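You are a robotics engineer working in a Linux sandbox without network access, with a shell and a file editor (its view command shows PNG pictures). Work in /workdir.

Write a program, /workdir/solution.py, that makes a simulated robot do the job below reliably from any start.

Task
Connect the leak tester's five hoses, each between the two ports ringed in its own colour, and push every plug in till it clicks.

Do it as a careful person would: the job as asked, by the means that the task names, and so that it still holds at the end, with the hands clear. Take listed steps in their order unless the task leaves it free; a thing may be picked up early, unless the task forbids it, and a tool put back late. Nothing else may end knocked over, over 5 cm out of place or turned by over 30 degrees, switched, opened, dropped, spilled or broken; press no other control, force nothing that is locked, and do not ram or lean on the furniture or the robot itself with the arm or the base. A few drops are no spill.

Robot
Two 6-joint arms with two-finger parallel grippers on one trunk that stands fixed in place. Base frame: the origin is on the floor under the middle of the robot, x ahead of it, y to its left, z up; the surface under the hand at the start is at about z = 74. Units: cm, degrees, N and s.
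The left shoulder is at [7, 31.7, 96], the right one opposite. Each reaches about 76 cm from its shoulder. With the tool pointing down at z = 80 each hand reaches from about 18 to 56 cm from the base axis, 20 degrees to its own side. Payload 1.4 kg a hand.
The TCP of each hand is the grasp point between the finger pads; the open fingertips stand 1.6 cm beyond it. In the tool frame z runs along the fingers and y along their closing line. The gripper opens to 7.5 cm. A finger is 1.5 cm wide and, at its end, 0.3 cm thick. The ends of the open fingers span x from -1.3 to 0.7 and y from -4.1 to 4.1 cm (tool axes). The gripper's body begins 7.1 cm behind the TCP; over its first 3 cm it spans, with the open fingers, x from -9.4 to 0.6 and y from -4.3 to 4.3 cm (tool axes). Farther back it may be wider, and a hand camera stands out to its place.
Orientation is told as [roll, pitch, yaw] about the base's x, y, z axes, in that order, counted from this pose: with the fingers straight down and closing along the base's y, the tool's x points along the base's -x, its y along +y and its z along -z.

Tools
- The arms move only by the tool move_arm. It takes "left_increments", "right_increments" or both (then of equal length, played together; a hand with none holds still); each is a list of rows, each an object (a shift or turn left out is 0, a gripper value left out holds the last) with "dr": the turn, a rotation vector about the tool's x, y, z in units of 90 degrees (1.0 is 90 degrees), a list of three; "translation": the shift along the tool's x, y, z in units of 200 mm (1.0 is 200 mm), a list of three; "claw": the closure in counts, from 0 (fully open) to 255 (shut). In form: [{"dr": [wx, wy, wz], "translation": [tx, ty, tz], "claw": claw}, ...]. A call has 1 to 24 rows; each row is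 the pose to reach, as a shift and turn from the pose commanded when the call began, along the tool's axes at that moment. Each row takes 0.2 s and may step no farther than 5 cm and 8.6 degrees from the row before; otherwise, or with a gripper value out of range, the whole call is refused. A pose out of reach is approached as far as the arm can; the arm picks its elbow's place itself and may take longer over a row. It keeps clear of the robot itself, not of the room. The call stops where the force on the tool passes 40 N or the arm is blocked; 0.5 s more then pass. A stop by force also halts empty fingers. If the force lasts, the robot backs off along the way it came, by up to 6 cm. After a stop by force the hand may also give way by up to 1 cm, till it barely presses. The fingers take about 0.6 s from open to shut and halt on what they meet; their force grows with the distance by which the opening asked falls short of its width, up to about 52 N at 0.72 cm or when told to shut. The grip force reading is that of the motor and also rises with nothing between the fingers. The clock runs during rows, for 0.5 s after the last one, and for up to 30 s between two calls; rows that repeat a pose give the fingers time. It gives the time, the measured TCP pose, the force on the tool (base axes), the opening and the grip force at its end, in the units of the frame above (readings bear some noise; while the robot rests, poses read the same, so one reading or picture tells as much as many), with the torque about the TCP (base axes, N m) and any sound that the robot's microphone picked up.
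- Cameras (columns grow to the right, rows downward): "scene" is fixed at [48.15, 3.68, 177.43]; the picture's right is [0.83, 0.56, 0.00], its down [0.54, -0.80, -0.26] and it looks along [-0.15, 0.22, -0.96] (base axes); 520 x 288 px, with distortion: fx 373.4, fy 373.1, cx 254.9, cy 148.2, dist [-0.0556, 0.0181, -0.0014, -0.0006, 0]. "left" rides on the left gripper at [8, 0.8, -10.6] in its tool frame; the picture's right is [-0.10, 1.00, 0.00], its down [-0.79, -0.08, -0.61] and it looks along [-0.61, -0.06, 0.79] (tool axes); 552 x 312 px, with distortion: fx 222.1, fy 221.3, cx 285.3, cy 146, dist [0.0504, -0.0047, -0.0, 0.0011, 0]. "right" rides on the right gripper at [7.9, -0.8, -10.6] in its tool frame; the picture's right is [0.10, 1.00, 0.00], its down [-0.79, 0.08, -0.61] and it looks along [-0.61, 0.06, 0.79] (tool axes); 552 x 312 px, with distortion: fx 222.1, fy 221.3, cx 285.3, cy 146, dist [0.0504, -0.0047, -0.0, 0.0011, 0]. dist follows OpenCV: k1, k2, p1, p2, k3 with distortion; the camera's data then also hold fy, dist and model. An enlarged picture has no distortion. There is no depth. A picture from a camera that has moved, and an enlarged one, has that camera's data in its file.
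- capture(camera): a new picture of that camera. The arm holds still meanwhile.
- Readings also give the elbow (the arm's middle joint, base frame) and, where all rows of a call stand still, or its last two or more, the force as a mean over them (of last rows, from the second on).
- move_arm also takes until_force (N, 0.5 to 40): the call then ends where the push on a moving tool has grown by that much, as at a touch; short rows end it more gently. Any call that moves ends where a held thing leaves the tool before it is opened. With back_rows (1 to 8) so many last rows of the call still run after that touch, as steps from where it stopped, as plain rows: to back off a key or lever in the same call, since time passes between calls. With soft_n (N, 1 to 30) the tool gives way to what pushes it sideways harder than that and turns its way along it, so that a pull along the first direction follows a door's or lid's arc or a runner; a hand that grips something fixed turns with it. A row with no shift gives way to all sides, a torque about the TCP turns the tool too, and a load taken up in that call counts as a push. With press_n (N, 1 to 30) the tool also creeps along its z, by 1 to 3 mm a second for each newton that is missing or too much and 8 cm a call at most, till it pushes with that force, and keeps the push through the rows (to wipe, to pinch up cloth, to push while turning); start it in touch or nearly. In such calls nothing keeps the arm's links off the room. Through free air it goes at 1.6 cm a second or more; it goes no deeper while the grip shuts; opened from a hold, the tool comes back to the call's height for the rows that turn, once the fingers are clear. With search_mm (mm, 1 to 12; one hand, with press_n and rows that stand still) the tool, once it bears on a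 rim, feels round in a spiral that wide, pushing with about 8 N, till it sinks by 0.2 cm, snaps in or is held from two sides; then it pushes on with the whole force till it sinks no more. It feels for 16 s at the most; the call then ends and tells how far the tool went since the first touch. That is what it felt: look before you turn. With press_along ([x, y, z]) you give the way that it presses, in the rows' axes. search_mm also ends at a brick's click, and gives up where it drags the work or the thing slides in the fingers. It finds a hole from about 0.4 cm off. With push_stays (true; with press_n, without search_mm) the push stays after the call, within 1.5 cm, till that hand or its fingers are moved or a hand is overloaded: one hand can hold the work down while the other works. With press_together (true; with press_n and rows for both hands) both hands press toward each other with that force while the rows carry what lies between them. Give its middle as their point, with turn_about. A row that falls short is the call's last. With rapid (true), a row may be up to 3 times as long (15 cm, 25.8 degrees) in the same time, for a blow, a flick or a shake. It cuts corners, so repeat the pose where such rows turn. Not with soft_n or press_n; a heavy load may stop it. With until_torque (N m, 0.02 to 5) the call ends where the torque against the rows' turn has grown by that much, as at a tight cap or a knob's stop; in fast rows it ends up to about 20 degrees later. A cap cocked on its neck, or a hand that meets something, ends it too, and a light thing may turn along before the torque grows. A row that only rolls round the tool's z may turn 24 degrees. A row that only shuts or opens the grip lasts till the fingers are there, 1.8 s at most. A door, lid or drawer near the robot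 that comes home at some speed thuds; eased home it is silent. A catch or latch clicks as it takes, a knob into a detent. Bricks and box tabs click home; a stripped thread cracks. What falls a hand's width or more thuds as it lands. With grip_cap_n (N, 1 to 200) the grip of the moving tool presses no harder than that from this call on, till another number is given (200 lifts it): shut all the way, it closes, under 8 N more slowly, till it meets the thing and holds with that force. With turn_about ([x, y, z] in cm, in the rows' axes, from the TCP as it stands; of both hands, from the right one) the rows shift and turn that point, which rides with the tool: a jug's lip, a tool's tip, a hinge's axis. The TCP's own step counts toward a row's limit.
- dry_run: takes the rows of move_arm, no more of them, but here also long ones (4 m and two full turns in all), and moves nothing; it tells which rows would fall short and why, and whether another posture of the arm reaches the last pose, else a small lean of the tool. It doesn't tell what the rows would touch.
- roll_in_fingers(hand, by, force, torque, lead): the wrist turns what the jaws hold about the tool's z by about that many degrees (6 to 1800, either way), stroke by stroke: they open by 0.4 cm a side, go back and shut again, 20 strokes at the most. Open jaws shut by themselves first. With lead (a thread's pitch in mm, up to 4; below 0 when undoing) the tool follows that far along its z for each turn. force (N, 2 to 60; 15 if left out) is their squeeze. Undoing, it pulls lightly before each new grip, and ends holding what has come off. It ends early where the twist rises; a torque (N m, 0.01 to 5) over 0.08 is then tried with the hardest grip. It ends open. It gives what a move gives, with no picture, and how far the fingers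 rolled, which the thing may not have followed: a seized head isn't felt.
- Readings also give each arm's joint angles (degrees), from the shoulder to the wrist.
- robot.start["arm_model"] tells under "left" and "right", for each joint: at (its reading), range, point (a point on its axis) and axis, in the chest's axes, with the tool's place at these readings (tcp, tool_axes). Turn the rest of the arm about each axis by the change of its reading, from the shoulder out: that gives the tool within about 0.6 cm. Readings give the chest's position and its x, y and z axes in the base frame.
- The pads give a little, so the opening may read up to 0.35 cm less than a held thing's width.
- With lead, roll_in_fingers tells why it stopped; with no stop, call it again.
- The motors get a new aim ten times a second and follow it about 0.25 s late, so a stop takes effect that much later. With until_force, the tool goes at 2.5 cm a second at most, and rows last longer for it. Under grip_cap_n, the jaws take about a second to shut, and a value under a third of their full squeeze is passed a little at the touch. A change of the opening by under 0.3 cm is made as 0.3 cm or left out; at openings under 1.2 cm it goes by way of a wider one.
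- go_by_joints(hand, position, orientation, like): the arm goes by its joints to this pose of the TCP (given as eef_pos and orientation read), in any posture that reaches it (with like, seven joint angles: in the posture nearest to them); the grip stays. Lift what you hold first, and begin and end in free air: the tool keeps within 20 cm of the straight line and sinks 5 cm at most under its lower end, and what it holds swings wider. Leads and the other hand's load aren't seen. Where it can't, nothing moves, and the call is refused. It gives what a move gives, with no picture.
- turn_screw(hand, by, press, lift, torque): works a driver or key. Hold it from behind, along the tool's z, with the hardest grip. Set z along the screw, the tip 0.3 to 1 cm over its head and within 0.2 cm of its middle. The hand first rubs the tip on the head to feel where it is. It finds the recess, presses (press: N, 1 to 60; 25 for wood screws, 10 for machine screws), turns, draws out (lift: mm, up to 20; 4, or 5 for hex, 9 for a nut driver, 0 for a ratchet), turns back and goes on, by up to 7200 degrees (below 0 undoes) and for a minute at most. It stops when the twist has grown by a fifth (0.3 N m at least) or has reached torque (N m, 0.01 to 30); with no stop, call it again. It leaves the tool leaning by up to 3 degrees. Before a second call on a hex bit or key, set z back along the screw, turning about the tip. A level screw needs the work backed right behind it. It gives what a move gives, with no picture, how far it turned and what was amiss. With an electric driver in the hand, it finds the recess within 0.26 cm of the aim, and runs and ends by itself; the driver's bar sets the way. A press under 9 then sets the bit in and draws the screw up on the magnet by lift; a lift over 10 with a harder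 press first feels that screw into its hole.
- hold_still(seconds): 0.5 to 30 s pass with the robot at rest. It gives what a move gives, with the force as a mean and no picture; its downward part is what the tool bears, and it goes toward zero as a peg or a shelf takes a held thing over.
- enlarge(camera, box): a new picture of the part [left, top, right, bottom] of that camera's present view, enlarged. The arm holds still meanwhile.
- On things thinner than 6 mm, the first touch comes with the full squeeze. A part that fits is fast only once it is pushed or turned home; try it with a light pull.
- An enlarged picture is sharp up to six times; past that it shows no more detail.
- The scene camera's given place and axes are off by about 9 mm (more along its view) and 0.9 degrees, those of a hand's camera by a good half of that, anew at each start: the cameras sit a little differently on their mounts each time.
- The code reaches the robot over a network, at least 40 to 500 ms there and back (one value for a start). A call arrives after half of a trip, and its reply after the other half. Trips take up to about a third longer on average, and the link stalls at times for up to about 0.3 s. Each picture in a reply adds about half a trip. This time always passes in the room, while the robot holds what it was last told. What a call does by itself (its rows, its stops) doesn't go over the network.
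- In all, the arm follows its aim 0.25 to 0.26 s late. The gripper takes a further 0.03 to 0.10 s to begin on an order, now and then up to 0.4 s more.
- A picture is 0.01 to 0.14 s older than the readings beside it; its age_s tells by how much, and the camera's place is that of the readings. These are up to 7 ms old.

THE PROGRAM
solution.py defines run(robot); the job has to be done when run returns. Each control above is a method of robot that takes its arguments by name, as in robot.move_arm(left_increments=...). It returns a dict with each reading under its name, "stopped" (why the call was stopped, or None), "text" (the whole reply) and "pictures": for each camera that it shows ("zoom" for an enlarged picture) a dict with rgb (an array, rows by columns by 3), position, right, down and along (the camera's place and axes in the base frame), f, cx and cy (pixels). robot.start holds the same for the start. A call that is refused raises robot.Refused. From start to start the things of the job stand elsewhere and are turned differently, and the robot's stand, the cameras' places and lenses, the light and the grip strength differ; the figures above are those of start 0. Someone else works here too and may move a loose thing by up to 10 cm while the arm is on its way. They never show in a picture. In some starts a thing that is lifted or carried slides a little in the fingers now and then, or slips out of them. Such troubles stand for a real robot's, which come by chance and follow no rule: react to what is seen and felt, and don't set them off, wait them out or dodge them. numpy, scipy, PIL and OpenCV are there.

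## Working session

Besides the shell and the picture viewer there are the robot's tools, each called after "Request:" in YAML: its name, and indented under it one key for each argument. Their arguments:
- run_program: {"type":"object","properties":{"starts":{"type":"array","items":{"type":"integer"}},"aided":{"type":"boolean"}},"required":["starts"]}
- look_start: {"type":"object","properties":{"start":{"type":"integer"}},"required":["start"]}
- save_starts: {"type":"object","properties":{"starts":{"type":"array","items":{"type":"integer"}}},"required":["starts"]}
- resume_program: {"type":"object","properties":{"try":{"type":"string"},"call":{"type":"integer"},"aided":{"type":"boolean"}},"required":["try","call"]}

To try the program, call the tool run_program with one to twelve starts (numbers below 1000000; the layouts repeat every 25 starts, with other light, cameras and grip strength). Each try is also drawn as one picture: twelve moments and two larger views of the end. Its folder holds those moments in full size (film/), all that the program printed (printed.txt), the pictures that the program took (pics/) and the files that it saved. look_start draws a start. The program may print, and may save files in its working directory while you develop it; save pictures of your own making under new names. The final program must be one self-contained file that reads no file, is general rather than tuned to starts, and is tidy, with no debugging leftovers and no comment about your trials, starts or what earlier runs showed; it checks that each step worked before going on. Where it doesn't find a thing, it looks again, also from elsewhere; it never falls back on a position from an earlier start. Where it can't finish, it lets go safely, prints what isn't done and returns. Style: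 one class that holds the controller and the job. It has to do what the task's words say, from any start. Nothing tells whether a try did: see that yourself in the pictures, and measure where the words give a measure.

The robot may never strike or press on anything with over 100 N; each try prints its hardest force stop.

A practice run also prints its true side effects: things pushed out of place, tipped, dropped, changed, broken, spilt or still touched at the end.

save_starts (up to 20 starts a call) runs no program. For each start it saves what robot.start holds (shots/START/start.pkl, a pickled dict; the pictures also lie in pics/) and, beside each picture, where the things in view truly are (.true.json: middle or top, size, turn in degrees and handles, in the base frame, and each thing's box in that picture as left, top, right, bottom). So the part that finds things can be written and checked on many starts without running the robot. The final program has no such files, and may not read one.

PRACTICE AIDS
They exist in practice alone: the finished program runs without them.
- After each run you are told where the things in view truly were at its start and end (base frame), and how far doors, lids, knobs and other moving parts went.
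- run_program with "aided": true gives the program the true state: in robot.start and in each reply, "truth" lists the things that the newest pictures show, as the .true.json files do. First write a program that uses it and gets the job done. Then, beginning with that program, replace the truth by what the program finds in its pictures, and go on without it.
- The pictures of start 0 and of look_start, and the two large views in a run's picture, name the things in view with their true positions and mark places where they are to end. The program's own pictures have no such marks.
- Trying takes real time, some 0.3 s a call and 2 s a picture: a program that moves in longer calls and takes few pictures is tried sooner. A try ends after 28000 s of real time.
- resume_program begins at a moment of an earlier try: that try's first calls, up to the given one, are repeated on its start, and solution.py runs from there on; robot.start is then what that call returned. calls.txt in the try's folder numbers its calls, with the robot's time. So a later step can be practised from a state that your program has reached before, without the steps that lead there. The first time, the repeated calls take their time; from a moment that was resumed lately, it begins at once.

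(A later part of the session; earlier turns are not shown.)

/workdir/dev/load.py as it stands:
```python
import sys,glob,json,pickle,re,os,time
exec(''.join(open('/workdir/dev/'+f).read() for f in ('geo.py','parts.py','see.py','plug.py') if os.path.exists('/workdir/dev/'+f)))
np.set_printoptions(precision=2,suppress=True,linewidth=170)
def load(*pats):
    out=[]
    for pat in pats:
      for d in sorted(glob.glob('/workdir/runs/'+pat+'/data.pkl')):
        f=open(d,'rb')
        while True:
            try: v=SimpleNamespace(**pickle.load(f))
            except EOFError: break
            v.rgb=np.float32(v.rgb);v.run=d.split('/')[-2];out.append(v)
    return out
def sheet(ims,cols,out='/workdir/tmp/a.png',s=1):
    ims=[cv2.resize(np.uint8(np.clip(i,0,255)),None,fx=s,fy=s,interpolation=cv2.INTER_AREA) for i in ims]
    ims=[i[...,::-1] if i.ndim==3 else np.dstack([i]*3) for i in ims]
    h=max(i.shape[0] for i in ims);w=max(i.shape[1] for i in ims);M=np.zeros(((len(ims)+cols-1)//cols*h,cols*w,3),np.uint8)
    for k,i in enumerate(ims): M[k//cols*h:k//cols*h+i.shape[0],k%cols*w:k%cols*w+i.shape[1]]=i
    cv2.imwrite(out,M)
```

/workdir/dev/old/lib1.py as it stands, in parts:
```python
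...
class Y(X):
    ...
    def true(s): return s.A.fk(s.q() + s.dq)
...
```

```bash
cd /workdir; cat > tmp/lay.py <<'E'
import json,glob,numpy as np,cv2
W=np.full((5*330,5*330,3),255,np.uint8)
C=dict(red=(0,0,220),blue=(220,80,0),green=(0,160,0),yellow=(0,190,220),white=(120,120,120))
for s in range(25):
    T={}
    for f in glob.glob(f'shots/{s}/pics/*.true.json')+glob.glob(f'shots/{s+25}/pics/*.true.json'):
        for t in json.load(open(f))['things']: T[t['name'],tuple(t['centre'])]=t
    im=np.full((330,330,3),255,np.uint8)
    P=lambda p:(int(165-p[1]*1.9),int(320-p[0]*3.0)) 
    P=lambda p:(int(200-p[1]*2.2),int(290-p[0]*2.2))
    for b in (31.7,-31.7):
        for r in (54,66,72): cv2.circle(im,P((5,b)),int(r*2.2),(225,225,225),1)
        cv2.circle(im,P((5,b)),3,(0,0,0),-1)
    cv2.line(im,P((16,43)),P((16,-43)),(0,0,0),1)
    for (n,c),t in T.items():
        w=n.split()
        if w[0] in C and w[-1]=='plug': cv2.circle(im,P(c),3,C[w[0]],-1)
        elif w[0] in C and w[-1]=='hose':
            cs=t['corners'];cv2.polylines(im,[np.int32([P(x) for x in cs])],1,C[w[0]],1)
        elif 'size' in t:
            a=np.radians(t.get('yaw',0));R=np.array([[np.cos(a),-np.sin(a)],[np.sin(a),np.cos(a)]]);h=np.array(t['size'][:2])/2
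            cv2.polylines(im,[np.int32([P(np.array(c[:2])+R@(h*k)) for k in ((1,1),(1,-1),(-1,-1),(-1,1))])],1,(0,0,0),1)
    if s<2: print([(n,t.get('size'),t.get('yaw')) for (n,c),t in T.items() if 'plug' not in n and 'hose' not in n])
    cv2.putText(im,str(s),(5,20),0,.7,(0,0,0),2);cv2.rectangle(im,(0,0),(329,329),(0,0,0),1)
    W[s//5*330:s//5*330+330,s%5*330:s%5*330+330]=im
cv2.imwrite('tmp/a.png',W)
E
python3 tmp/lay.py
```

```text
[('worn segment', [5.4, 5.4, 2.8], -55.0), ('leak tester', [40.0, 23.6, 5.6], -91.0)]
[('worn segment', [5.4, 5.4, 2.8], -55.0), ('leak tester', [40.0, 23.6, 5.6], -94.0)]
```

View /workdir/tmp/a.png

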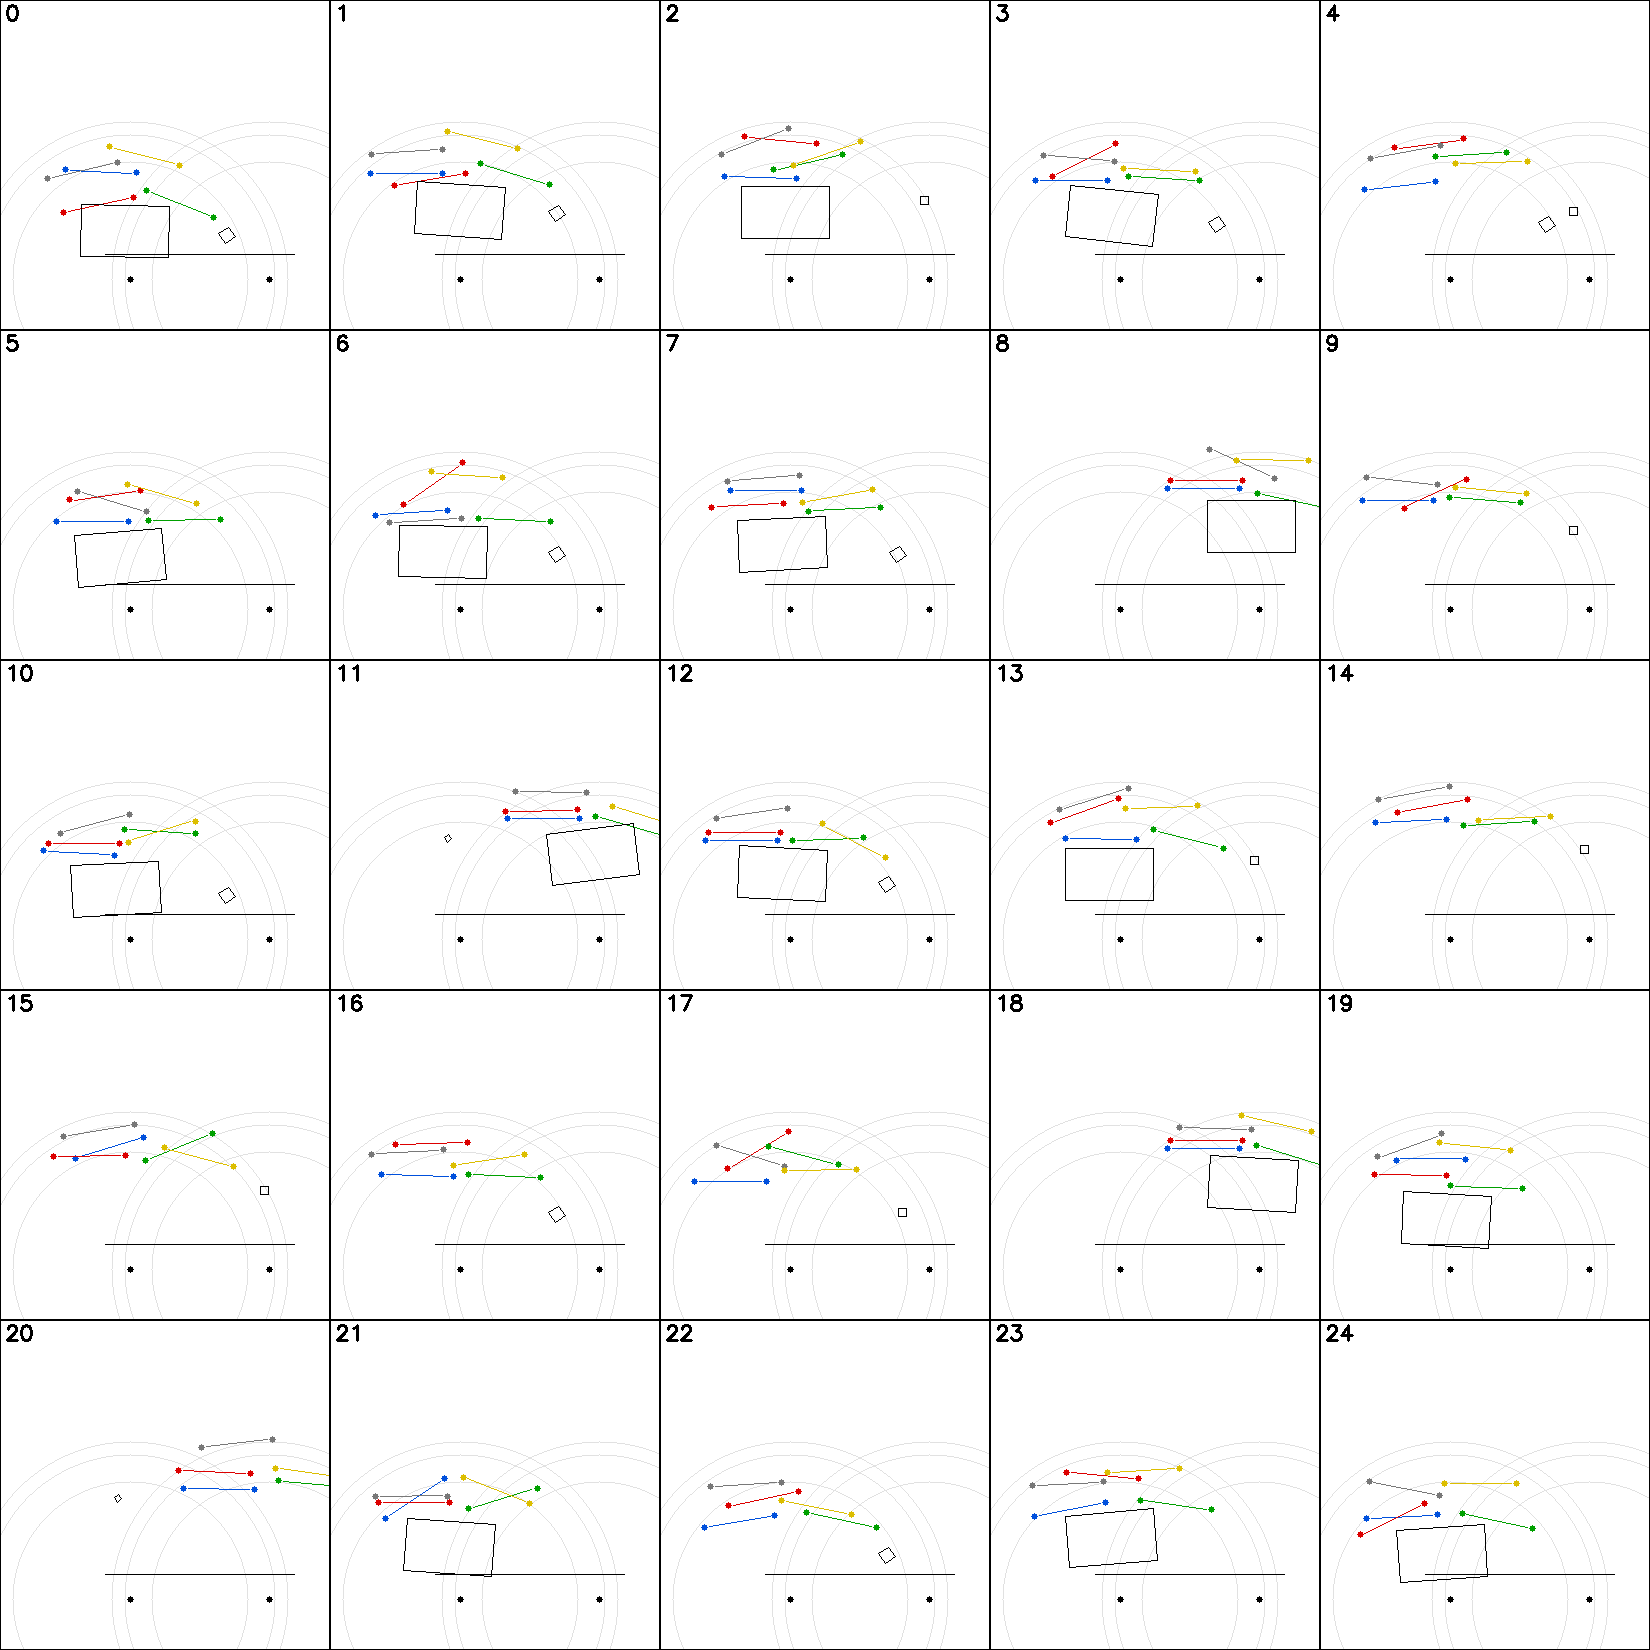

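```bash
cd /workdir; cat dev/m.py; ls runs/015_start2/pics | grep png | tr '\n' ' '; echo; ls runs/016_start2/pics | grep png| tr '\n' ' '; echo; ls runs/019_start2/pics | grep png| tr '\n' ' '; grep -h "in hand" runs/01[59]_start2/log.txt; cat runs/018_start2/log.txt | tail -28
```

```text
import sys,glob,cv2,numpy as np,os
# usage: m.py out cols scale files...
out,cols,s=sys.argv[1],int(sys.argv[2]),float(sys.argv[3])
ims=[]
for f in sys.argv[4:]:
    im=cv2.imread(f)
    im=cv2.resize(im,None,fx=s,fy=s,interpolation=cv2.INTER_CUBIC if s>1 else cv2.INTER_AREA)
    cv2.putText(im,os.path.basename(f)[:-4],(3,14),0,0.5,(255,0,255),1,cv2.LINE_AA)
    ims.append(im)
h=max(i.shape[0] for i in ims);w=max(i.shape[1] for i in ims)
rows=(len(ims)+cols-1)//cols
M=np.zeros((rows*h,cols*w,3),np.uint8)
for k,im in enumerate(ims):
    M[k//cols*h:k//cols*h+im.shape[0],k%cols*w:k%cols*w+im.shape[1]]=im
cv2.imwrite(out,M)
101_zoom.png 105_zoom.png 111_zoom.png 112_zoom.png 115_zoom.png 116_zoom.png 124_zoom.png 125_zoom.png 129_zoom.png 133_zoom.png 135_zoom.png 140_zoom.png 141_zoom.png 146_zoom.png 147_zoom.png 
158_zoom.png 162_zoom.png 164_zoom.png 167_zoom.png 169_zoom.png 171_zoom.png 172_zoom.png 175_zoom.png 
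000_left.png 000_right.png 000_scene.png 008_zoom.png 010_zoom.png 013_zoom.png 015_zoom.png 017_zoom.png 020_zoom.png 022_zoom.png 026_scene.png in hand [-2.45  0.41  3.58] [-0.64  0.02  0.77] -39.80959259064744 3.3677627534050782
in hand [-0.45 -0.01  4.31] [-0.   -0.02  1.  ] -0.13997603644424925
1 servo0 clk 1.4 true [29.61 35.16 87.35] lag [0.29 0.26 0.48] F [0.5, -0.4, 1.4] op 0.0 44.5 q [-12.  -7. 135.  34.  89. -14.] None [] err [0.29 0.26 0.47] [ 0.3  -0.47  0.02]
2 servo0 clk 3.0 true [29.67 35.09 80.99] lag [0.34 0.19 2.12] F [-0.4, 0.1, -0.8] op 0.0 0.1 q [-12.   3. 143.  17.  89. -14.] stopped in row 3 (left hand): the force on the tool passed its limit at 40 N (the readings are from after the stop); the commanded pose is now the measured one ['stops so far: 1, the hardest at 40 N'] err [0.35 0.19 2.11] [ 0.52 -0.17 -0.13]
3 servo0 clk 4.5 true [29.86 35.11 80.57] lag [-3.29 -0.18  0.57] F [-10.8, -0.6, 24.1] op 0.0 0.0 q [-12.   4. 143.  15.  89. -14.] None ['stops so far: 1, the hardest at 40 N'] err [0.19 0.21 1.68] [ 0.41 -0.46  0.05]
    4 [([35.2, 33.7, 76.8], 0)]
5 servo0 clk 6.1 true [29.99 35.13 80.57] lag [-6.7  -0.5  -0.98] F [-16.9, -1.8, 21.6] op 0.0 0.0 q [-12.   4. 143.  15.  89. -13.] None ['stops so far: 1, the hardest at 40 N'] err [0.12 0.23 1.69] [ 0.42 -0.55  0.25]
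    6 [([35.2, 33.7, 76.8], 0)]
7 servo0 clk 7.7 true [30.11 35.16 80.6 ] lag [-9.89 -0.76 -2.92] F [-20.8, -0.1, 23.5] op 0.0 0.2 q [-12.   4. 143.  15.  89. -13.] None ['stops so far: 1, the hardest at 40 N'] err [0.11 0.26 1.72] [ 0.51 -0.75  0.38]
    8 [([35.2, 33.7, 76.8], 0)]
9 servo0 clk 9.3 true [30.24 35.17 80.66] lag [-12.85  -0.97  -5.21] F [-22.9, -1.3, 17.9] op 0.0 0.5 q [-12.   4. 143.  15.  89. -13.] None ['stops so far: 1, the hardest at 40 N'] err [0.12 0.27 1.78] [ 0.51 -0.84  0.48]
    10 [([35.2, 33.7, 76.8], 0)]
11 servo0 clk 11.1 true [27.92 34.95 80.68] lag [-17.99  -1.34  -7.98] F [-0.6, -0.6, -0.3] op 0.0 0.0 q [-12.   4. 142.  21.  90. -13.] stopped in row 3 (left hand): the arm was blocked (hand on something outside); the commanded pose is now the measured one ['stops so far: 2, the hardest at 40 N'] err [-2.33  0.05  1.8 ] [0.24 4.99 0.99]
    12 [([35.2, 33.7, 76.8], 0)]
13 servo0 clk 12.3 true [29.81 35.3  80.5 ] lag [0.48 0.4  1.64] F [-12.3, -1.2, 32.0] op 0.01 0.9 q [-12.   4. 144.  15.  90. -14.] None ['stops so far: 2, the hardest at 40 N'] err [0.49 0.39 1.62] [ 0.69 -0.78  0.33]
14 servo0 clk 13.8 true [30.4  35.14 90.62] lag [ 1.07  0.24 -0.18] F [-0.8, -0.1, -1.4] op 0.0 0.1 q [-12. -12. 132.  38.  88. -14.] None ['stops so far: 2, the hardest at 40 N'] err [ 1.09  0.24 -0.26] [ 0.65 -5.1  -0.14]
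    15 [([35.2, 33.7, 76.8], 0)]
```

```bash
cd /workdir; python3 dev/m.py tmp/a.png 4 0.8 runs/015_start2/pics/{101,105,111,112,115,116,124,125,129,135,140,141,146,147}_zoom.png runs/016_start2/pics/{158,171,172,175}_zoom.png; cat runs/017_start24/log.txt | tail -28
```

```text
110 [24.5, 36, 82.7] every row is in reach
90 [17, 22, 81.7] left hand would fall short: row 4, 5 (row 4: the arm would meet the robot's body; short by 1.5 cm and 0.0 degrees; no clear posture reaches the last pose from here)
90 [17, 36, 81.7] left hand would fall short: row 4, 5 (row 4: the arm would meet the robot's body; short by 1.6 cm and 0.0 degrees; no clear posture reaches the last pose from here)
90 [19.5, 36, 81.7] every row is in reach
90 [24.5, 36, 82.7] every row is in reach
70 [17, 22, 81.7] left hand would fall short: row 4, 5 (row 4: the arm would meet the robot's body; short by 1.5 cm and 0.0 degrees; no clear posture reaches the last pose from here)
70 [17, 36, 81.7] left hand would fall short: row 2, 3, 4, 5 (row 2: joint 4, 6 at its end (1 is at the shoulder); short by 2.3 cm and 0.0 degrees; no clear posture reaches the last pose from here)
70 [19.5, 36, 81.7] left hand would fall short: row 4, 5 (row 4: the arm would meet the robot's body; short by 4.0 cm and 0.0 degrees; no clear posture reaches the last pose from here; it does with the tool turned by [10.0, 28.0, 0.0] degrees about the base axes)
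70 [24.5, 36, 82.7] every row is in reach
-135 [17, 22, 81.7] left hand would fall short: row 4, 5 (row 4: the arm would meet the robot's body; short by 1.6 cm and 0.0 degrees; no clear posture reaches the last pose from here)
-135 [17, 36, 81.7] left hand would fall short: row 3, 4, 5 (row 3: the arm would meet the robot's body; short by 2.2 cm and 0.0 degrees; no clear posture reaches the last pose from here)
-135 [19.5, 36, 81.7] left hand would fall short: row 4, 5 (row 4: the arm would meet the robot's body; short by 2.9 cm and 0.0 degrees; no clear posture reaches the last pose from here; it does with the tool turned by [-11.0, 11.0, 0.0] degrees about the base axes)
-135 [24.5, 36, 82.7] every row is in reach
-110 [17, 22, 81.7] left hand would fall short: row 4, 5 (row 4: the arm would meet the robot's body; short by 1.6 cm and 0.0 degrees; no clear posture reaches the last pose from here)
-110 [17, 36, 81.7] left hand would fall short: row 4, 5 (row 4: the arm would meet the robot's body; short by 1.6 cm and 0.0 degrees; no clear posture reaches the last pose from here)
-110 [19.5, 36, 81.7] every row is in reach
-110 [24.5, 36, 82.7] every row is in reach
-90 [17, 22, 81.7] left hand would fall short: row 4, 5 (row 4: the arm would meet the robot's body; short by 1.5 cm and 0.0 degrees; no clear posture reaches the last pose from here)
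-90 [17, 36, 81.7] left hand would fall short: row 4, 5 (row 4: the arm would meet the robot's body; short by 1.5 cm and 0.0 degrees; no clear posture reaches the last pose from here)
-90 [19.5, 36, 81.7] every row is in reach
-90 [24.5, 36, 82.7] every row is in reach
-70 [17, 22, 81.7] left hand would fall short: row 1, 2, 3, 4, 5 (row 1: joint 6 at its end (1 is at the shoulder); short by 0.4 cm and 3.0 degrees; no clear posture reaches the last pose from here)
-70 [17, 36, 81.7] left hand would fall short: row 4, 5 (row 4: the arm would meet the robot's body; short by 1.5 cm and 0.0 degrees; no clear posture reaches the last pose from here)
-70 [19.5, 36, 81.7] left hand would fall short: row 5 (row 5: the arm would meet the robot's body; short by 2.0 cm and 0.0 degrees; no clear posture reaches the last pose from here; it does with the tool turned by [6.0, 14.0, 0.0] degrees about the base axes)
-70 [24.5, 36, 82.7] every row is in reach
dict_keys(['stopped', 'text', 'every row is in reach', 'truth', 'pictures'])
2 servo0 clk 5.4 true [ 24.44  33.95 100.04] lag [ 0.44 -0.05 -0.96] F [-0.6, -0.6, 0.0] op 7.5 0.1 q [ -9.   0. 102.  88.  91.  -9.] None [] err [ 0.44 -0.05 -0.96] [-0.4  -4.6  -0.21]
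    3 []
```

View /workdir/tmp/a.png

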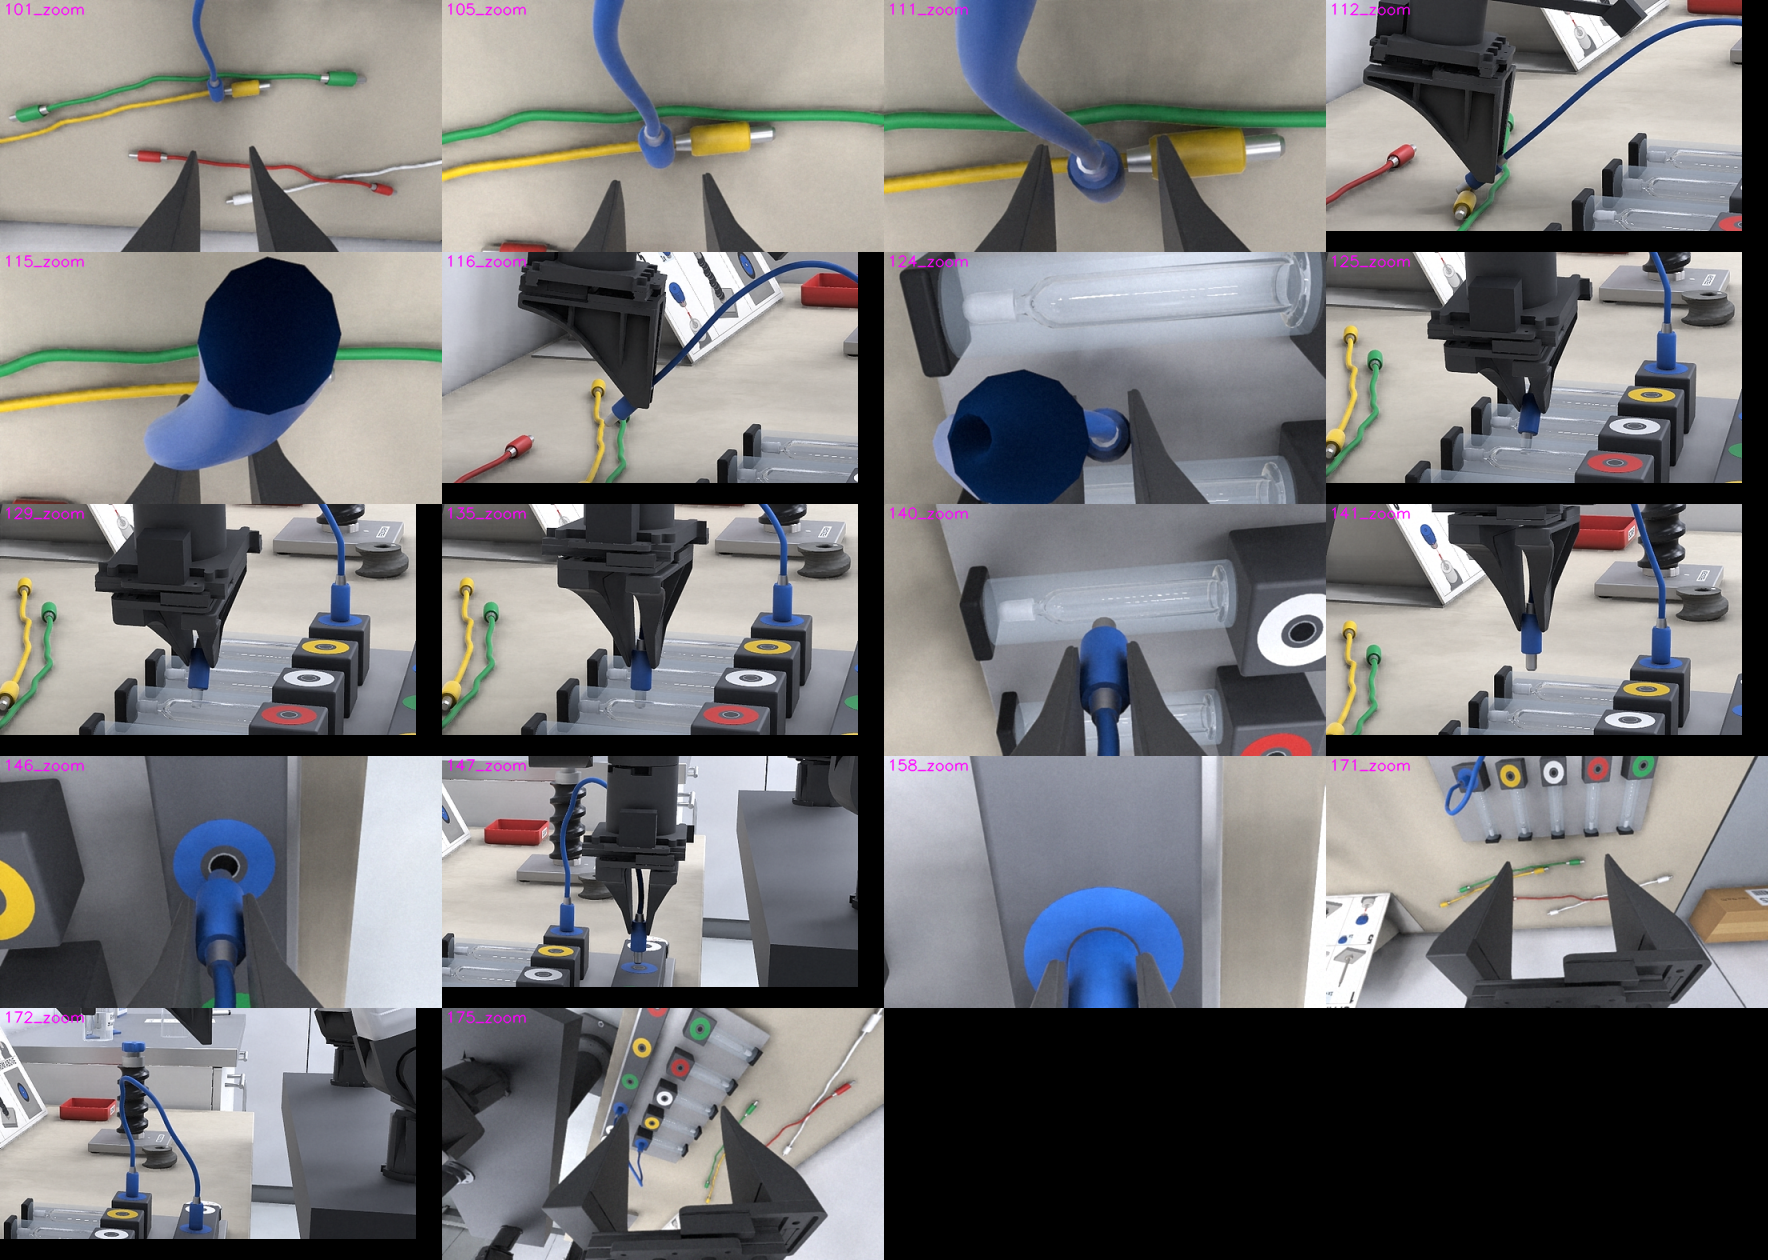

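```bash
cd /workdir; grep -h -E "^tip|snap" runs/013_start2/log.txt runs/016_start2/log.txt | cut -c1-200; grep -E "servo|grip" runs/016_start2/log.txt | head -9 | cut -c1-220; cat dev/old/e6.py; grep -c . runs/025_start3/log.txt; sed -n 1,12p runs/025_start3/log.txt | cut -c1-200
```

```text
tip [ 0.24 -0.1  -0.  ]
tip [-0.08 -0.19 -0.11]
tip [-0.26 -0.11 -0.03]
tip [-0.34 -0.15  0.01]
tip [-0.41 -0.15 -0.03] ['chest position: [-0.01, -0.01, 96.0]', 'chest axes: [[1.0, 0.0, 0.0], [0.0, 1.0, 0.0], [0.0, 0.0, 1.0]]']
tip [-0.33 -0.23 -0.38] ['chest position: [-0.01, -0.01, 96.0]', 'chest axes: [[1.0, 0.0, 0.0], [0.0, 1.0, 0.0001], [0.0, -0.0001, 1.0]]']
tip [-0.5  -0.11 -0.74] ['chest position: [-0.01, -0.02, 96.0]', 'chest axes: [[1.0, 0.0, 0.0], [0.0, 1.0, 0.0001], [0.0, -0.0001, 1.0]]']
tip [-0.59 -0.17 -0.95] ['chest position: [-0.02, -0.02, 96.0]', 'chest axes: [[1.0, 0.0, 0.0001], [0.0, 1.0, 0.0001], [-0.0001, -0.0001, 1.0]]']
21 servo0 clk 69.3 true [31.08 20.73 82.07] lag [ 7.56 -3.77  3.11] F [4.0, -4.1, 9.2] op 1.27 57.9 q [ 23.  -2. 147.   7. 102.  19.] None ['heard: snap'] err [-0.55 -0.1  -0.46] [-0.37  1.43 -0.22]
tip [-0.74 -0.17 -1.43] ['chest axes: [[1.0, 0.0, 0.0], [0.0, 1.0, 0.0002], [0.0, -0.0002, 1.0]]', 'heard: snap']
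tip [-0.18  0.13 -0.06]
tip [-0.21 -0.04 -0.33]
tip [-0.21  0.   -0.34]
tip [-0.23  0.03 -0.64]
tip [-0.25  0.03 -0.77]
6 servo0 clk 131.6 true [25.04 27.62 81.66] lag [ 1.94 -1.14  1.06] F [1.6, -2.0, 8.1] op 1.26 58.2 q [ -6.  -4. 148.  33.  92.  82.] None ['heard: snap'] err [-0.29  0.11 -0.49] [ 0.05  0.6  -0.15]
tip [-0.34  0.12 -1.25]
1 servo0 clk 126.4 true [25.17 27.63 82.85] lag [ 0.21 -0.03  0.24] F [-0.2, -0.3, 3.0] op 1.26 58.2 q [ -6.  -6. 147.  37.  92.  82.] None [] err [-0.16  0.12 -0.06] [ 0.14  0.2  -0.07]
2 servo0 clk 127.4 true [25.15 27.47 82.58] lag [ 0.41 -0.24  0.27] F [-0.4, 0.3, 3.3] op 1.26 58.1 q [ -5.  -5. 147.  36.  92.  82.] None [] err [-0.18 -0.04 -0.27] [ 0.07  0.42 -0.06]
3 servo0 clk 128.3 true [25.15 27.5  82.57] lag [ 0.73 -0.47  0.64] F [0.7, -1.6, 5.2] op 1.26 58.3 q [ -5.  -5. 147.  36.  92.  82.] None [] err [-0.18 -0.01 -0.01] [ 0.17  0.42 -0.06]
4 servo0 clk 129.4 true [25.13 27.52 82.27] lag [ 1.18 -0.73  0.81] F [0.6, 0.4, 5.7] op 1.26 57.9 q [ -5.  -5. 148.  35.  92.  82.] None [] err [-0.2   0.01 -0.3 ] [0.27 0.42 0.03]
5 servo0 clk 130.4 true [25.12 27.52 82.14] lag [ 1.6  -0.99  1.12] F [0.5, -1.0, 10.1] op 1.26 58.1 q [ -5.  -4. 148.  35.  92.  82.] None [] err [-0.21  0.01 -0.13] [ 0.27  0.51 -0.16]
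6 servo0 clk 131.6 true [25.04 27.62 81.66] lag [ 1.94 -1.14  1.06] F [1.6, -2.0, 8.1] op 1.26 58.2 q [ -6.  -4. 148.  33.  92.  82.] None ['heard: snap'] err [-0.29  0.11 -0.49] [ 0.05  0.6  -0.15]
8 servo0 clk 133.0 true [25.18 27.54 81.76] lag [ 0.14 -0.08 -0.1 ] F [0.9, -0.8, -2.9] op 1.26 58.4 q [ -6.  -4. 148.  33.  92.  82.] None [] err [ 0.14 -0.08 -0.1 ] [-0.31 -0.29  0.  ]
9 grip clk 134.5 true [25.17 27.58 81.74] lag [ 0.13 -0.04 -0.11] F [-0.2, 0.1, -0.7] op 2.66 0.1 q [ -6.  -4. 148.  33.  92.  82.] None []
10 servo0 clk 135.4 true [25.02 27.55 84.51] lag [-0.02 -0.07 -0.16] F [1.6, 0.8, -1.7] op 2.66 0.0 q [ -6.  -9. 145.  42.  92.  82.] None [] err [-0.02 -0.07 -0.15] [-0.05  0.5  -0.35]
def run(robot):
    x = Z(robot, 'left', [0, 0.23, -0.02, 2.11, -2.06, 2.11]); x.watch = ['blue plug']
    x.cp = x.cp - [-0.35, 0.12, -0.54]; x.claw = 255
    try:
        p, R = x.true(); tip = np.array([.98, 0, 3.88]); P = port(1, 0)
        say(p + R @ tip, P)
        x.servo(P + [0, 0, .5] - R @ tip, R, n=6, step=1)
        x.zoom([230, 70, 350, 140]); x.side(P + [0, 0, 2], 30)
        x.servo(P + [0, 0, -.3] - R @ tip, R, n=1, step=.3, keep=True)
        x.zoom([230, 70, 350, 140]); x.side(P + [0, 0, 2], 30)
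        for F in (3, 6, 10, 15, 20, 25):
            p, R1 = x.true(); z = (p + R1 @ tip)[2]
            T = np.r_[P[:2], z]
            x.servo(T - R @ tip, R, n=1, step=.5, keep=True, F=(0, 0, -F), at=T, hold=1)
            p, R1 = x.true(); say('tip', p + R1 @ tip - P)
            x.side(P + [0, 0, 2], 30)
        x.zoom([230, 70, 350, 140])
    finally: x.save()
56
  . drive t 3.7 pad [ 21.61  48.47 102.88] lag [-0.12 -0.25 -0.18] op 7.5 q [-50.  -5.  95.  80.  90.  -0.] 
  . drive t 8.7 pad [ 21.58 -48.56 103.06] lag [-0.15  0.19 -0.01] op 7.5 q [-50.  -5.  95.  81.  90.   0.] 
  . drive t 12.2 pad [25.91 30.01 96.07] lag [-0.22  0.02  0.11] op 7.5 q [ -0.   2. 107.  81.  90.  -0.] 
  . pic 1
search left 0 9 (array([23.92, 37.98, 77.54]), -4.484626149021011)
  . drive t 13.9 pad [30.11 36.54 89.44] lag [-0.41 -0.32  0.31] op 7.5 q [-12.  20. 102.  72.  93. -11.] 
  . pic 2
calib 180 15 0 9
  . drive t 15.5 pad [32.4  36.78 88.65] lag [-0.1  -0.07  0.19] op 7.5 q [-10.  35.  87.  82.  94. -10.] 
  . pic 3
calib 180 35 0 9
  . drive t 18.0 pad [31.9  37.49 84.6 ] lag [-0.08 -0.03  0.18] op 7.5 q [-11.  40.  90.  79.  88. -46.] 
```

```bash
cd /workdir; cat dev/x2.py; for r in 020_start2 021_start2; do echo == $r; ls runs/$r; tail -16 runs/$r/log.txt | cut -c1-230; done; tail -25 runs/024_start24/log.txt | cut -c1-200
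```

```text
import pickle
np.set_printoptions(precision=2, suppress=True, linewidth=170)
def run(robot):
    st = robot.start; out = open('log.txt', 'w')
    side = 'left'
    arm = make_arm(st['arm_model'][side], np.array([0, 0, 96.]))
    def pose(r): return np.array(r[side + '_eef_pos']), Rotation.from_euler('xyz', r[side + '_orientation'], degrees=True).as_matrix() @ TOOL_DOWN
    S = SimpleNamespace(); tip = np.array([0, 0, 4.])
    def sync(p, R):
        r = robot.go_by_joints(hand=side, position=list(p), orientation=list(Rotation.from_matrix(R @ TOOL_DOWN).as_euler('xyz', degrees=True)))
        S.p, S.R = p, R; S.q = inverse(arm, *pose(r))
    def drive(*qs):
        q0 = inverse(arm, S.p, S.R); rows = []
        for q, n in qs:
            for k in range(n):
                p, R = forward(arm, q0 + (q - q0) * (k + 1) / n)[:2]
                rows.append(dict(dr=list(to_vector(S.R.T @ R) / 90), translation=list(S.R.T @ (p - S.p) / 20)))
            q0 = q
        r = robot.move_arm(**{side + '_increments': rows}); S.p, S.R = p, R; S.q = inverse(arm, *pose(r))
    def at(q): p, R = forward(arm, q)[:2]; return p + R @ tip
    sync(np.array([32, 34, 90.]), attitude(180, -10))
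    D = np.array([.28, .6, .38, .18, .32, .3]); rng = np.random.default_rng(0)
    for name in 'ABCD':
        E = []
        for k in range(10):
            P = np.array([32, 34, 88.]) + rng.uniform(-2, 2, 3); R = attitude(180, -10)
            drive((inverse(arm, P + [0, 0, 4] + rng.uniform(-2, 2, 3), R), 4))
            goal = inverse(arm, P, R); b = np.zeros(6); s = np.zeros(6); e = []
            for i in range(5):
                err = goal - S.q
                if name == 'A':
                    if i: b += err
                    drive((goal + b, 1 if i else 4))
                if name == 'B':
                    new = np.where(abs(err) > .12, np.sign(err), s * .8)
                    if i: b += np.where(abs(err) > .12, .5 * err, 0)
                    s = new; drive((goal + b + s * D, 1 if i else 4))
                if name == 'C':
                    if i: b += err * .8
                    w = D * [1, 1, -1, 1, 1, 1]
                    drive((goal + b + 3 * w, 1 if i else 4), (goal + b - 2.3 * w, 1), (goal + b + 1.8 * w, 1), (goal + b - 1.3 * w, 1), (goal + b + w, 1), (goal + b, 1))
                if name == 'D':
                    if i: b += err * (1 if i == 1 else .7)
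                    back = inverse(arm, P + [0, 0, 1.5], R) - goal
                    back = np.where(back < 0, -1, 1) * np.maximum(abs(back), 2 * D + .6)
                    drive((goal + b + back, 1 if i else 4), (goal + b + back, 1), (goal + b, 3))
                e.append(at(S.q) - at(goal))
            E.append(e)
        E = np.array(E)
        print(name, 'rms xy', np.sqrt((E[..., :2] ** 2).sum(2).mean(0)), 'z', np.sqrt((E[..., 2] ** 2).mean(0)), 'best', np.sort(np.linalg.norm(E[..., :2], axis=2).min(1)), file=out)
    out.close()
== 020_start2
calls.txt
film
film.png
log.pkl
log.txt
pics
printed.txt
solution.py
37 -120 [19.6, 18.7, 18.2]
37 -90 [19.2, 19.0, 19.5]
44 180 [18.4, 17.3, 17.6]
44 150 [19.5, 18.4, 17.6]
44 120 [18.8, 18.7, 18.2]
44 90 [24.0, 23.4, 19.5]
44 -150 [17.6, 17.0, 17.1]
44 -120 [18.7, 16.0, 17.3]
44 -90 [19.2, 18.7, 17.3]
47 180 [14.2, 14.2, 14.2]
47 150 [14.5, 14.2, 15.2]
47 120 [16.7, 16.5, 17.3]
47 90 [24.0, 24.0, 21.8]
47 -150 [14.2, 14.2, 14.2]
47 -120 [14.2, 14.2, 14.2]
47 -90 [14.2, 14.2, 14.2]
== 021_start2
calls.txt
film
film.png
log.pkl
log.txt
pics
printed.txt
solution.py
4 servo0 clk 89.2 true [54.24 25.87 80.83] lag [ 0.43 -0.16  0.67] F [0.9, 0.0, 1.8] op 3.34 0.1 q [  7.  37. 100.   8. 103.  14.] None [] err [-0.16  0.04 -0.28] [-0.02  0.39  0.23]
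    5 [([58.1, 27.5, 75.3], 78), ([33.7, 21.5, 80.7], 0)]
6 servo0 clk 90.6 true [54.47 25.7  79.4 ] lag [ 0.36 -0.26  0.67] F [-0.5, 1.0, 0.4] op 3.34 0.0 q [  7.  38. 101.   4. 103.  14.] None [] err [ 0.07 -0.13  0.29] [-0.23 -0.25 -0.01]
    7 [([58.3, 27.6, 75.2], 87), ([33.7, 21.5, 80.7], 0)]
8 servo0 clk 92.2 true [54.21 25.97 76.72] lag [ 0.29 -0.26  0.55] F [-1.6, -0.3, 0.3] op 3.34 0.0 q [  7.  42. 103.  -0. 103.  14.] None [] err [-0.19  0.14 -0.39] [0.09 0.2  0.19]
    9 [([57.5, 27.5, 75.1], 97), ([33.7, 21.5, 80.7], 0)]
    10 [([57.5, 27.5, 75.1], 97), ([33.7, 21.5, 80.7], 0)]
11 grip clk 94.7 true [54.34 25.95 76.75] lag [ 0.42 -0.28  0.59] F [-0.3, 0.1, 1.2] op 0.0 39.4 q [  7.  42. 103.  -1. 103.  14.] None []
12 servo0 clk 96.0 true [51.76 25.93 82.71] lag [ 0.36  0.1  -0.4 ] F [1.8, -0.4, -0.8] op 0.0 40.0 q [  8.  30. 107.   8. 103.  14.] None [] err [ 0.36  0.1  -0.39] [0.02 0.2  0.03]
    13 [([58.6, 27.5, 75.4], 72), ([33.7, 21.5, 80.7], 0)]
    14 [([58.7, 27.6, 75.4], 71), ([33.7, 21.5, 80.7], 0)]
in hand [-2.18 -0.34 11.3 ] [-0.6  -0.02  0.8 ] -37.05590361085939
15 servo0 clk 98.5 true [44.98 25.96 90.23] lag [-0.02 -0.04  0.24] F [0.1, 0.1, 0.2] op 0.0 40.2 q [ 2. 35. 76. 66. 92. 39.] None [] err [-0.02 -0.04  0.23] [ 0.42 -0.44 -0.64]
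16 servo0 clk 100.7 true [25.09 29.1  94.07] lag [ 0.1   0.33 -0.01] F [0.6, 0.4, 0.4] op 0.0 39.6 q [-21. -12. 128.  67.  79.  65.] None [] err [ 0.11  0.32 -0.01] [ 0.47  0.14 -0.5 ]
    17 [([58.7, 27.6, 75.4], 71), ([33.7, 21.5, 80.7], 0)]
    18 [([58.7, 27.6, 75.4], 71), ([33.7, 21.5, 80.7], 0)]
  . drive t 20.6 pad [31.5  47.57 97.67] lag [-0.26 -0.19 -2.14] op 7.5 q [-40.  24.  76.  87.  78.  -8.] 
  . pic 3
search left 35 0 None
  . drive t 23.7 pad [21.87 48.95 97.01] lag [-0.27  0.12 -6.19] op 7.5 q [-64. -18. 122.  55.  68.  -9.] 
  . drive t 25.9 pad [ 21.68  48.71 102.97] lag [-0.18 -0.1  -0.02] op 7.5 q [-50.  -5.  95.  80.  90.  -0.] 
  . drive t 29.5 pad [ 36.65 -30.06  99.84] lag [-0.7  -0.07  0.04] op 7.5 q [-0. 19. 76. 87. 90.  0.] 
  . pic 4
search right 0 0 None
  . drive t 33.4 pad [ 31.51 -12.4   97.57] lag [-0.25 -0.16 -2.24] op 7.5 q [ 40.  25.  76.  87. 102.   8.] 
  . pic 5
search right -35 2 None
  . drive t 36.6 pad [ 31.5  -12.37  97.57] lag [-0.26 -0.12 -2.24] op 7.5 q [ 40.  25.  76.  88. 102.   8.] 
  . pic 6
search right -35 2 None
  . drive t 39.7 pad [ 31.46 -12.35  97.62] lag [-0.3  -0.1  -2.19] op 7.5 q [ 40.  25.  75.  88. 102.   8.] 
  . pic 7
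search right -35 2 None
  . drive t 42.8 pad [ 31.52 -12.46  97.6 ] lag [-0.24 -0.21 -2.21] op 7.5 q [ 40.  25.  76.  88. 102.   9.] 
  . pic 8
search right -35 2 None
  . drive t 47.8 pad [ 31.53 -47.55  97.6 ] lag [-0.23  0.18 -2.21] op 7.5 q [-40.  25.  75.  88.  78.  -9.] 
  . pic 9
search right 35 0 None
  . drive t 50.7 pad [ 21.86 -48.87  97.1 ] lag [-0.28 -0.05 -6.1 ] op 7.5 q [-64. -18. 122.  55.  67.  -9.] 
  . drive t 53.0 pad [ 21.75 -48.67 102.85] lag [-0.1   0.13 -0.15] op 7.5 q [-50.  -5.  95.  80.  90.   0.] 
```

```bash
cd /workdir; cat dev/old/e4.py dev/old/e5.py; grep -v servo runs/011_start2/log.txt | cut -c1-150 | head -40
```

```text
def run(robot):
    x = Y(robot, 'left', [0, 0.23, -0.02, 2.11, -2.06, 2.11]); x.scene = robot.start['pictures']['scene']; x.watch = ['blue plug', 'leak tester']
    try:
        R = lean(-90, 25)
        G = np.array([50.6 - .95, 28.9 - 0.1, 74.7]); g = np.array([-0.3, 0, 1.0])
        tcp = G - R @ g
        x.to(tcp + [0, 0, 4], R, fix=1, claw=160)
        x.to(tcp + [0, 0, 1], R, step=1, fix=1)
        x.by([0, 0, -2], step=.25, until_force=3)
        x.grip(0, hold=3, grip_cap_n=10)
        x.to(tcp + [0, 0, 6], R, step=1.5)
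        L = 2.3
        tip = np.array([45.6 + .3, 48.7, 76.7])
        def at(th, t, off=(0, 0, 0), **kw):
            R = lean(180, t); a = lean(180, th)[:, 2]
            return x.to(tip + off - L * a - R @ g, R, **kw)
        at(45, -20, (2, 0, 4))
        at(45, -20, (1, 0, 0), fix=1, step=1)
        x.zoom([200, 70, 380, 170]); x.side(tip + [0, 0, 2], 45)
        x.grip(0, hold=2, grip_cap_n=2)
        for i in range(9):
            x.by([-.8, 0, 0.1], step=.3)
            x.side(tip + [0, 0, 2], 45)
        x.zoom([200, 70, 380, 170])
        x.grip(0, hold=2, grip_cap_n=200)
        x.by([6, 0, 0])
        x.by([0, 0, 8])
        x.zoom([200, 70, 380, 170])
        x.side(tip + [0, 0, 8], 45)
    finally: x.save()
def run(robot):
    x = Z(robot, 'left', [0, 0.23, -0.02, 2.11, -2.06, 2.11]); x.watch = ['blue plug', 'leak tester']
    try:
        R = lean(-90, 25)
        G = np.array([50.6 - .95, 28.9 - 0.1, 74.7]); g = np.array([-0.3, 0, 1.0])
        tcp = G - R @ g
        x.to(tcp + [0, 0, 4], R, claw=160)
        x.servo(tcp + [0, 0, 1], R, step=1)
        x.by([0, 0, -2], step=.25, until_force=3)
        x.grip(0, hold=3, grip_cap_n=10)
        x.to(tcp + [0, 0, 7], R, step=1.5)
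        L = 2.3
        face = on(20.1, -14, 77.0)
        def at(th, t, off=(0, 0, 0), **kw):
            R = lean(180, t); a = lean(180, th)[:, 2]
            return x.servo(face + [.4 * np.cos(np.radians(th)), 0, 0] + off - L * a - R @ g, R, **kw)
        at(45, -20, (2, 0, 4), n=1)
        at(45, -20, (.5, 0, 0), step=1)
        x.zoom([200, 70, 380, 170]); x.side(face + [0, 0, 2], 45)
        x.grip(0, hold=2, grip_cap_n=2)
        for th, t in [(45, -20), (35, -18), (25, -16), (15, -14), (5, -12), (0, -12)]:
            at(th, t, n=2, keep=True, F=(-2.5, 0, 0), step=.4)
            x.side(face + [0, 0, 2], 45)
        x.grip(0, hold=2, grip_cap_n=200)
        at(0, -12, (1, 0, 1), n=1)
        at(0, -12, (1, 0, 6), n=1)
        x.zoom([200, 70, 380, 170])
        r = x.side(face + [0, 0, 8], 45)
        p, R = x.true(); c, a = x.plug(r, 'blue', p)
        tip, a = R.T @ (c + 2.3 * a - p), R.T @ a
        say('in hand', tip, a)
        phi = np.degrees(np.arctan2(a[0], a[2]))
        R = lean(180, -phi); P = port(1, 0)
        x.servo(P + [0, 0, 3] - R @ tip, R, n=1)
        x.servo(P + [0, 0, .5] - R @ tip, R, step=1)
        x.zoom([200, 70, 380, 170]); x.side(P + [0, 0, 2], 45)
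        x.go(hold=1)
        r = x.go(hold=2, press_n=20, search_mm=5, press_along=list(x.cR.T @ -UP)); say(r['text'].split('\n')[-4:])
        x.zoom([200, 70, 380, 170]); x.side(P + [0, 0, 2], 45)
        x.go(hold=1)
        x.cap('scene')
    finally: x.save()grep: runs/011_start2/log.txt: No such file or directory
```

```bash
cd /workdir; cat tmp/t3.py | head -40; head -12 runs/025_start3/calls.txt | cut -c1-200; cat runs/025_start3/printed.txt | head; grep -h "calibrated" runs/025*/log.txt | cut -c1-220
```

```text
exec(open('/workdir/dev/load.py').read())
D=load('024*','025*');G={}
for v in D: G.setdefault(v.run,[]).append(np.median(v.rgb.reshape(-1,3),0))
ims=[];E=[]
for run in G:
    m=np.median([g/g[0] for g in G[run]],0)*np.exp([0,.05,.16]);gain=np.float32(m.min()/m)
    rows=[]
    for v in D:
        if v.run!=run: continue
        v.rgb=v.rgb*gain;im=v.rgb.copy();bad=False
        for c in COLOURS:
            t0=time.time();F=spot_plugs(v,c,v.table)
            T=[np.array(t['centre']) for t in v.truth if t['name']==c+' plug']
            H=[np.array(t['centre']) for t in v.truth if t['name']==c+' hose'][0]
            for s,mid,a in F:
                mid,a,sh=fit_plug([v],[likeness(v,c)],mid,a,(.35,.15),lambda m,a:np.r_[(m[2]-v.table-.7)/.1,a[2]/.05])
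                ce=mid+a*(SLEEVE_MIDDLE-2.3);t=min(T,key=lambda t:norm(t-ce));ok=norm(t-ce)<3 and a@(t-H)>0
                if ok: rows.append((ce,t,s,sh,v.tag=='close'))
                else: print(run,v.n,c,'FALSE',round(s,2),round(sh,2),ce,a);bad=True
                cv2.polylines(im,[np.int32(sleeve_outline(v,mid,a)[1]*16)],True,(255,0,255),1,cv2.LINE_AA,4)
            for t in T:
                if in_frame(v,project(v,t-[.9,0,0]),22) and not any(norm(f[1]-t)<3 for f in F): print(run,v.n,c,'missed',project(v,t));bad=True
        if bad: ims.append(im)
    A=np.array([r[0] for r in rows]);B=np.array([r[1] for r in rows])
    f=lambda x:(A@turn(UP,x[2]).T+[x[0],x[1],0]-B)[:,:2].ravel();s=least_squares(f,np.zeros(3));e=s.fun.reshape(-1,2);cl=np.array([r[4] for r in rows])
    print(run,len(rows),s.x,'rms',e[~cl].std(0),e[cl].std(0),'score',np.percentile([r[2] for r in rows],[0,20,50]),'share',np.percentile([r[3] for r in rows],[0,20,50]))
sheet(ims[:12],4,s=.85)
1 0.8 s go_by_joints
2 3.7 s move_arm
3 4.6 s go_by_joints
4 8.7 s move_arm
5 9.5 s go_by_joints
6 12.2 s move_arm
7 12.3 s enlarge
8 13.9 s move_arm
9 14.1 s enlarge
10 15.5 s move_arm
11 15.6 s enlarge
12 18.0 s move_arm
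calibrated [-0.    0.29  0.73  3.8  -0.62 -1.48 -0.34 -0.17 -0.11 -0.1  -0.16 -0.01] (array([ 32.15, -27.83,  78.66]), np.float64(5.827105338506513)) rms 0.3248589898996541
calibrated [ 0.    0.21  0.42 -2.19  2.09 -1.12  0.76  0.23 -1.15  0.45  0.19 -0.02] (array([32.72, 37.44, 78.54]), np.float64(2.3578776829688284)) rms 0.4014050276783083
calibrated [ 0.    0.63  0.41  0.55  0.78 -0.06  0.24  0.17  0.11 -0.   -0.01 -0.07] (array([21.22, 37.15, 78.69]), np.float64(-1.4626298069976154)) rms 0.380960175479702
calibrated [ 0.    0.02  1.35  2.68 -0.66 -1.18  0.21  0.1  -1.2  -0.01 -0.24 -0.13] (array([ 28.69, -26.28,  78.58]), np.float64(-0.2877117525219828)) rms 0.39508052296913215
calibrated [ 0.    0.07  0.26 -0.41  0.81  1.05 -0.03  0.16  0.61  0.15  0.17 -0.13] (array([18.84, 33.91, 78.7 ]), np.float64(-1.3489432561755619)) rms 0.2606619748171428
calibrated [-0.    0.11  0.69 -2.86  0.52 -1.64  0.32  0.15 -1.2  -0.11 -0.18  0.03] (array([25.67, 38.61, 78.46]), np.float64(-6.0974542844242965)) rms 0.35998602955771364
calibrated [-0.    0.34  0.65 -2.12 -0.5   0.23 -0.49  0.25 -0.13 -0.25 -0.5  -0.13] (array([28.24, 43.72, 78.54]), np.float64(-5.273043812824663)) rms 0.3980733759390966
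```

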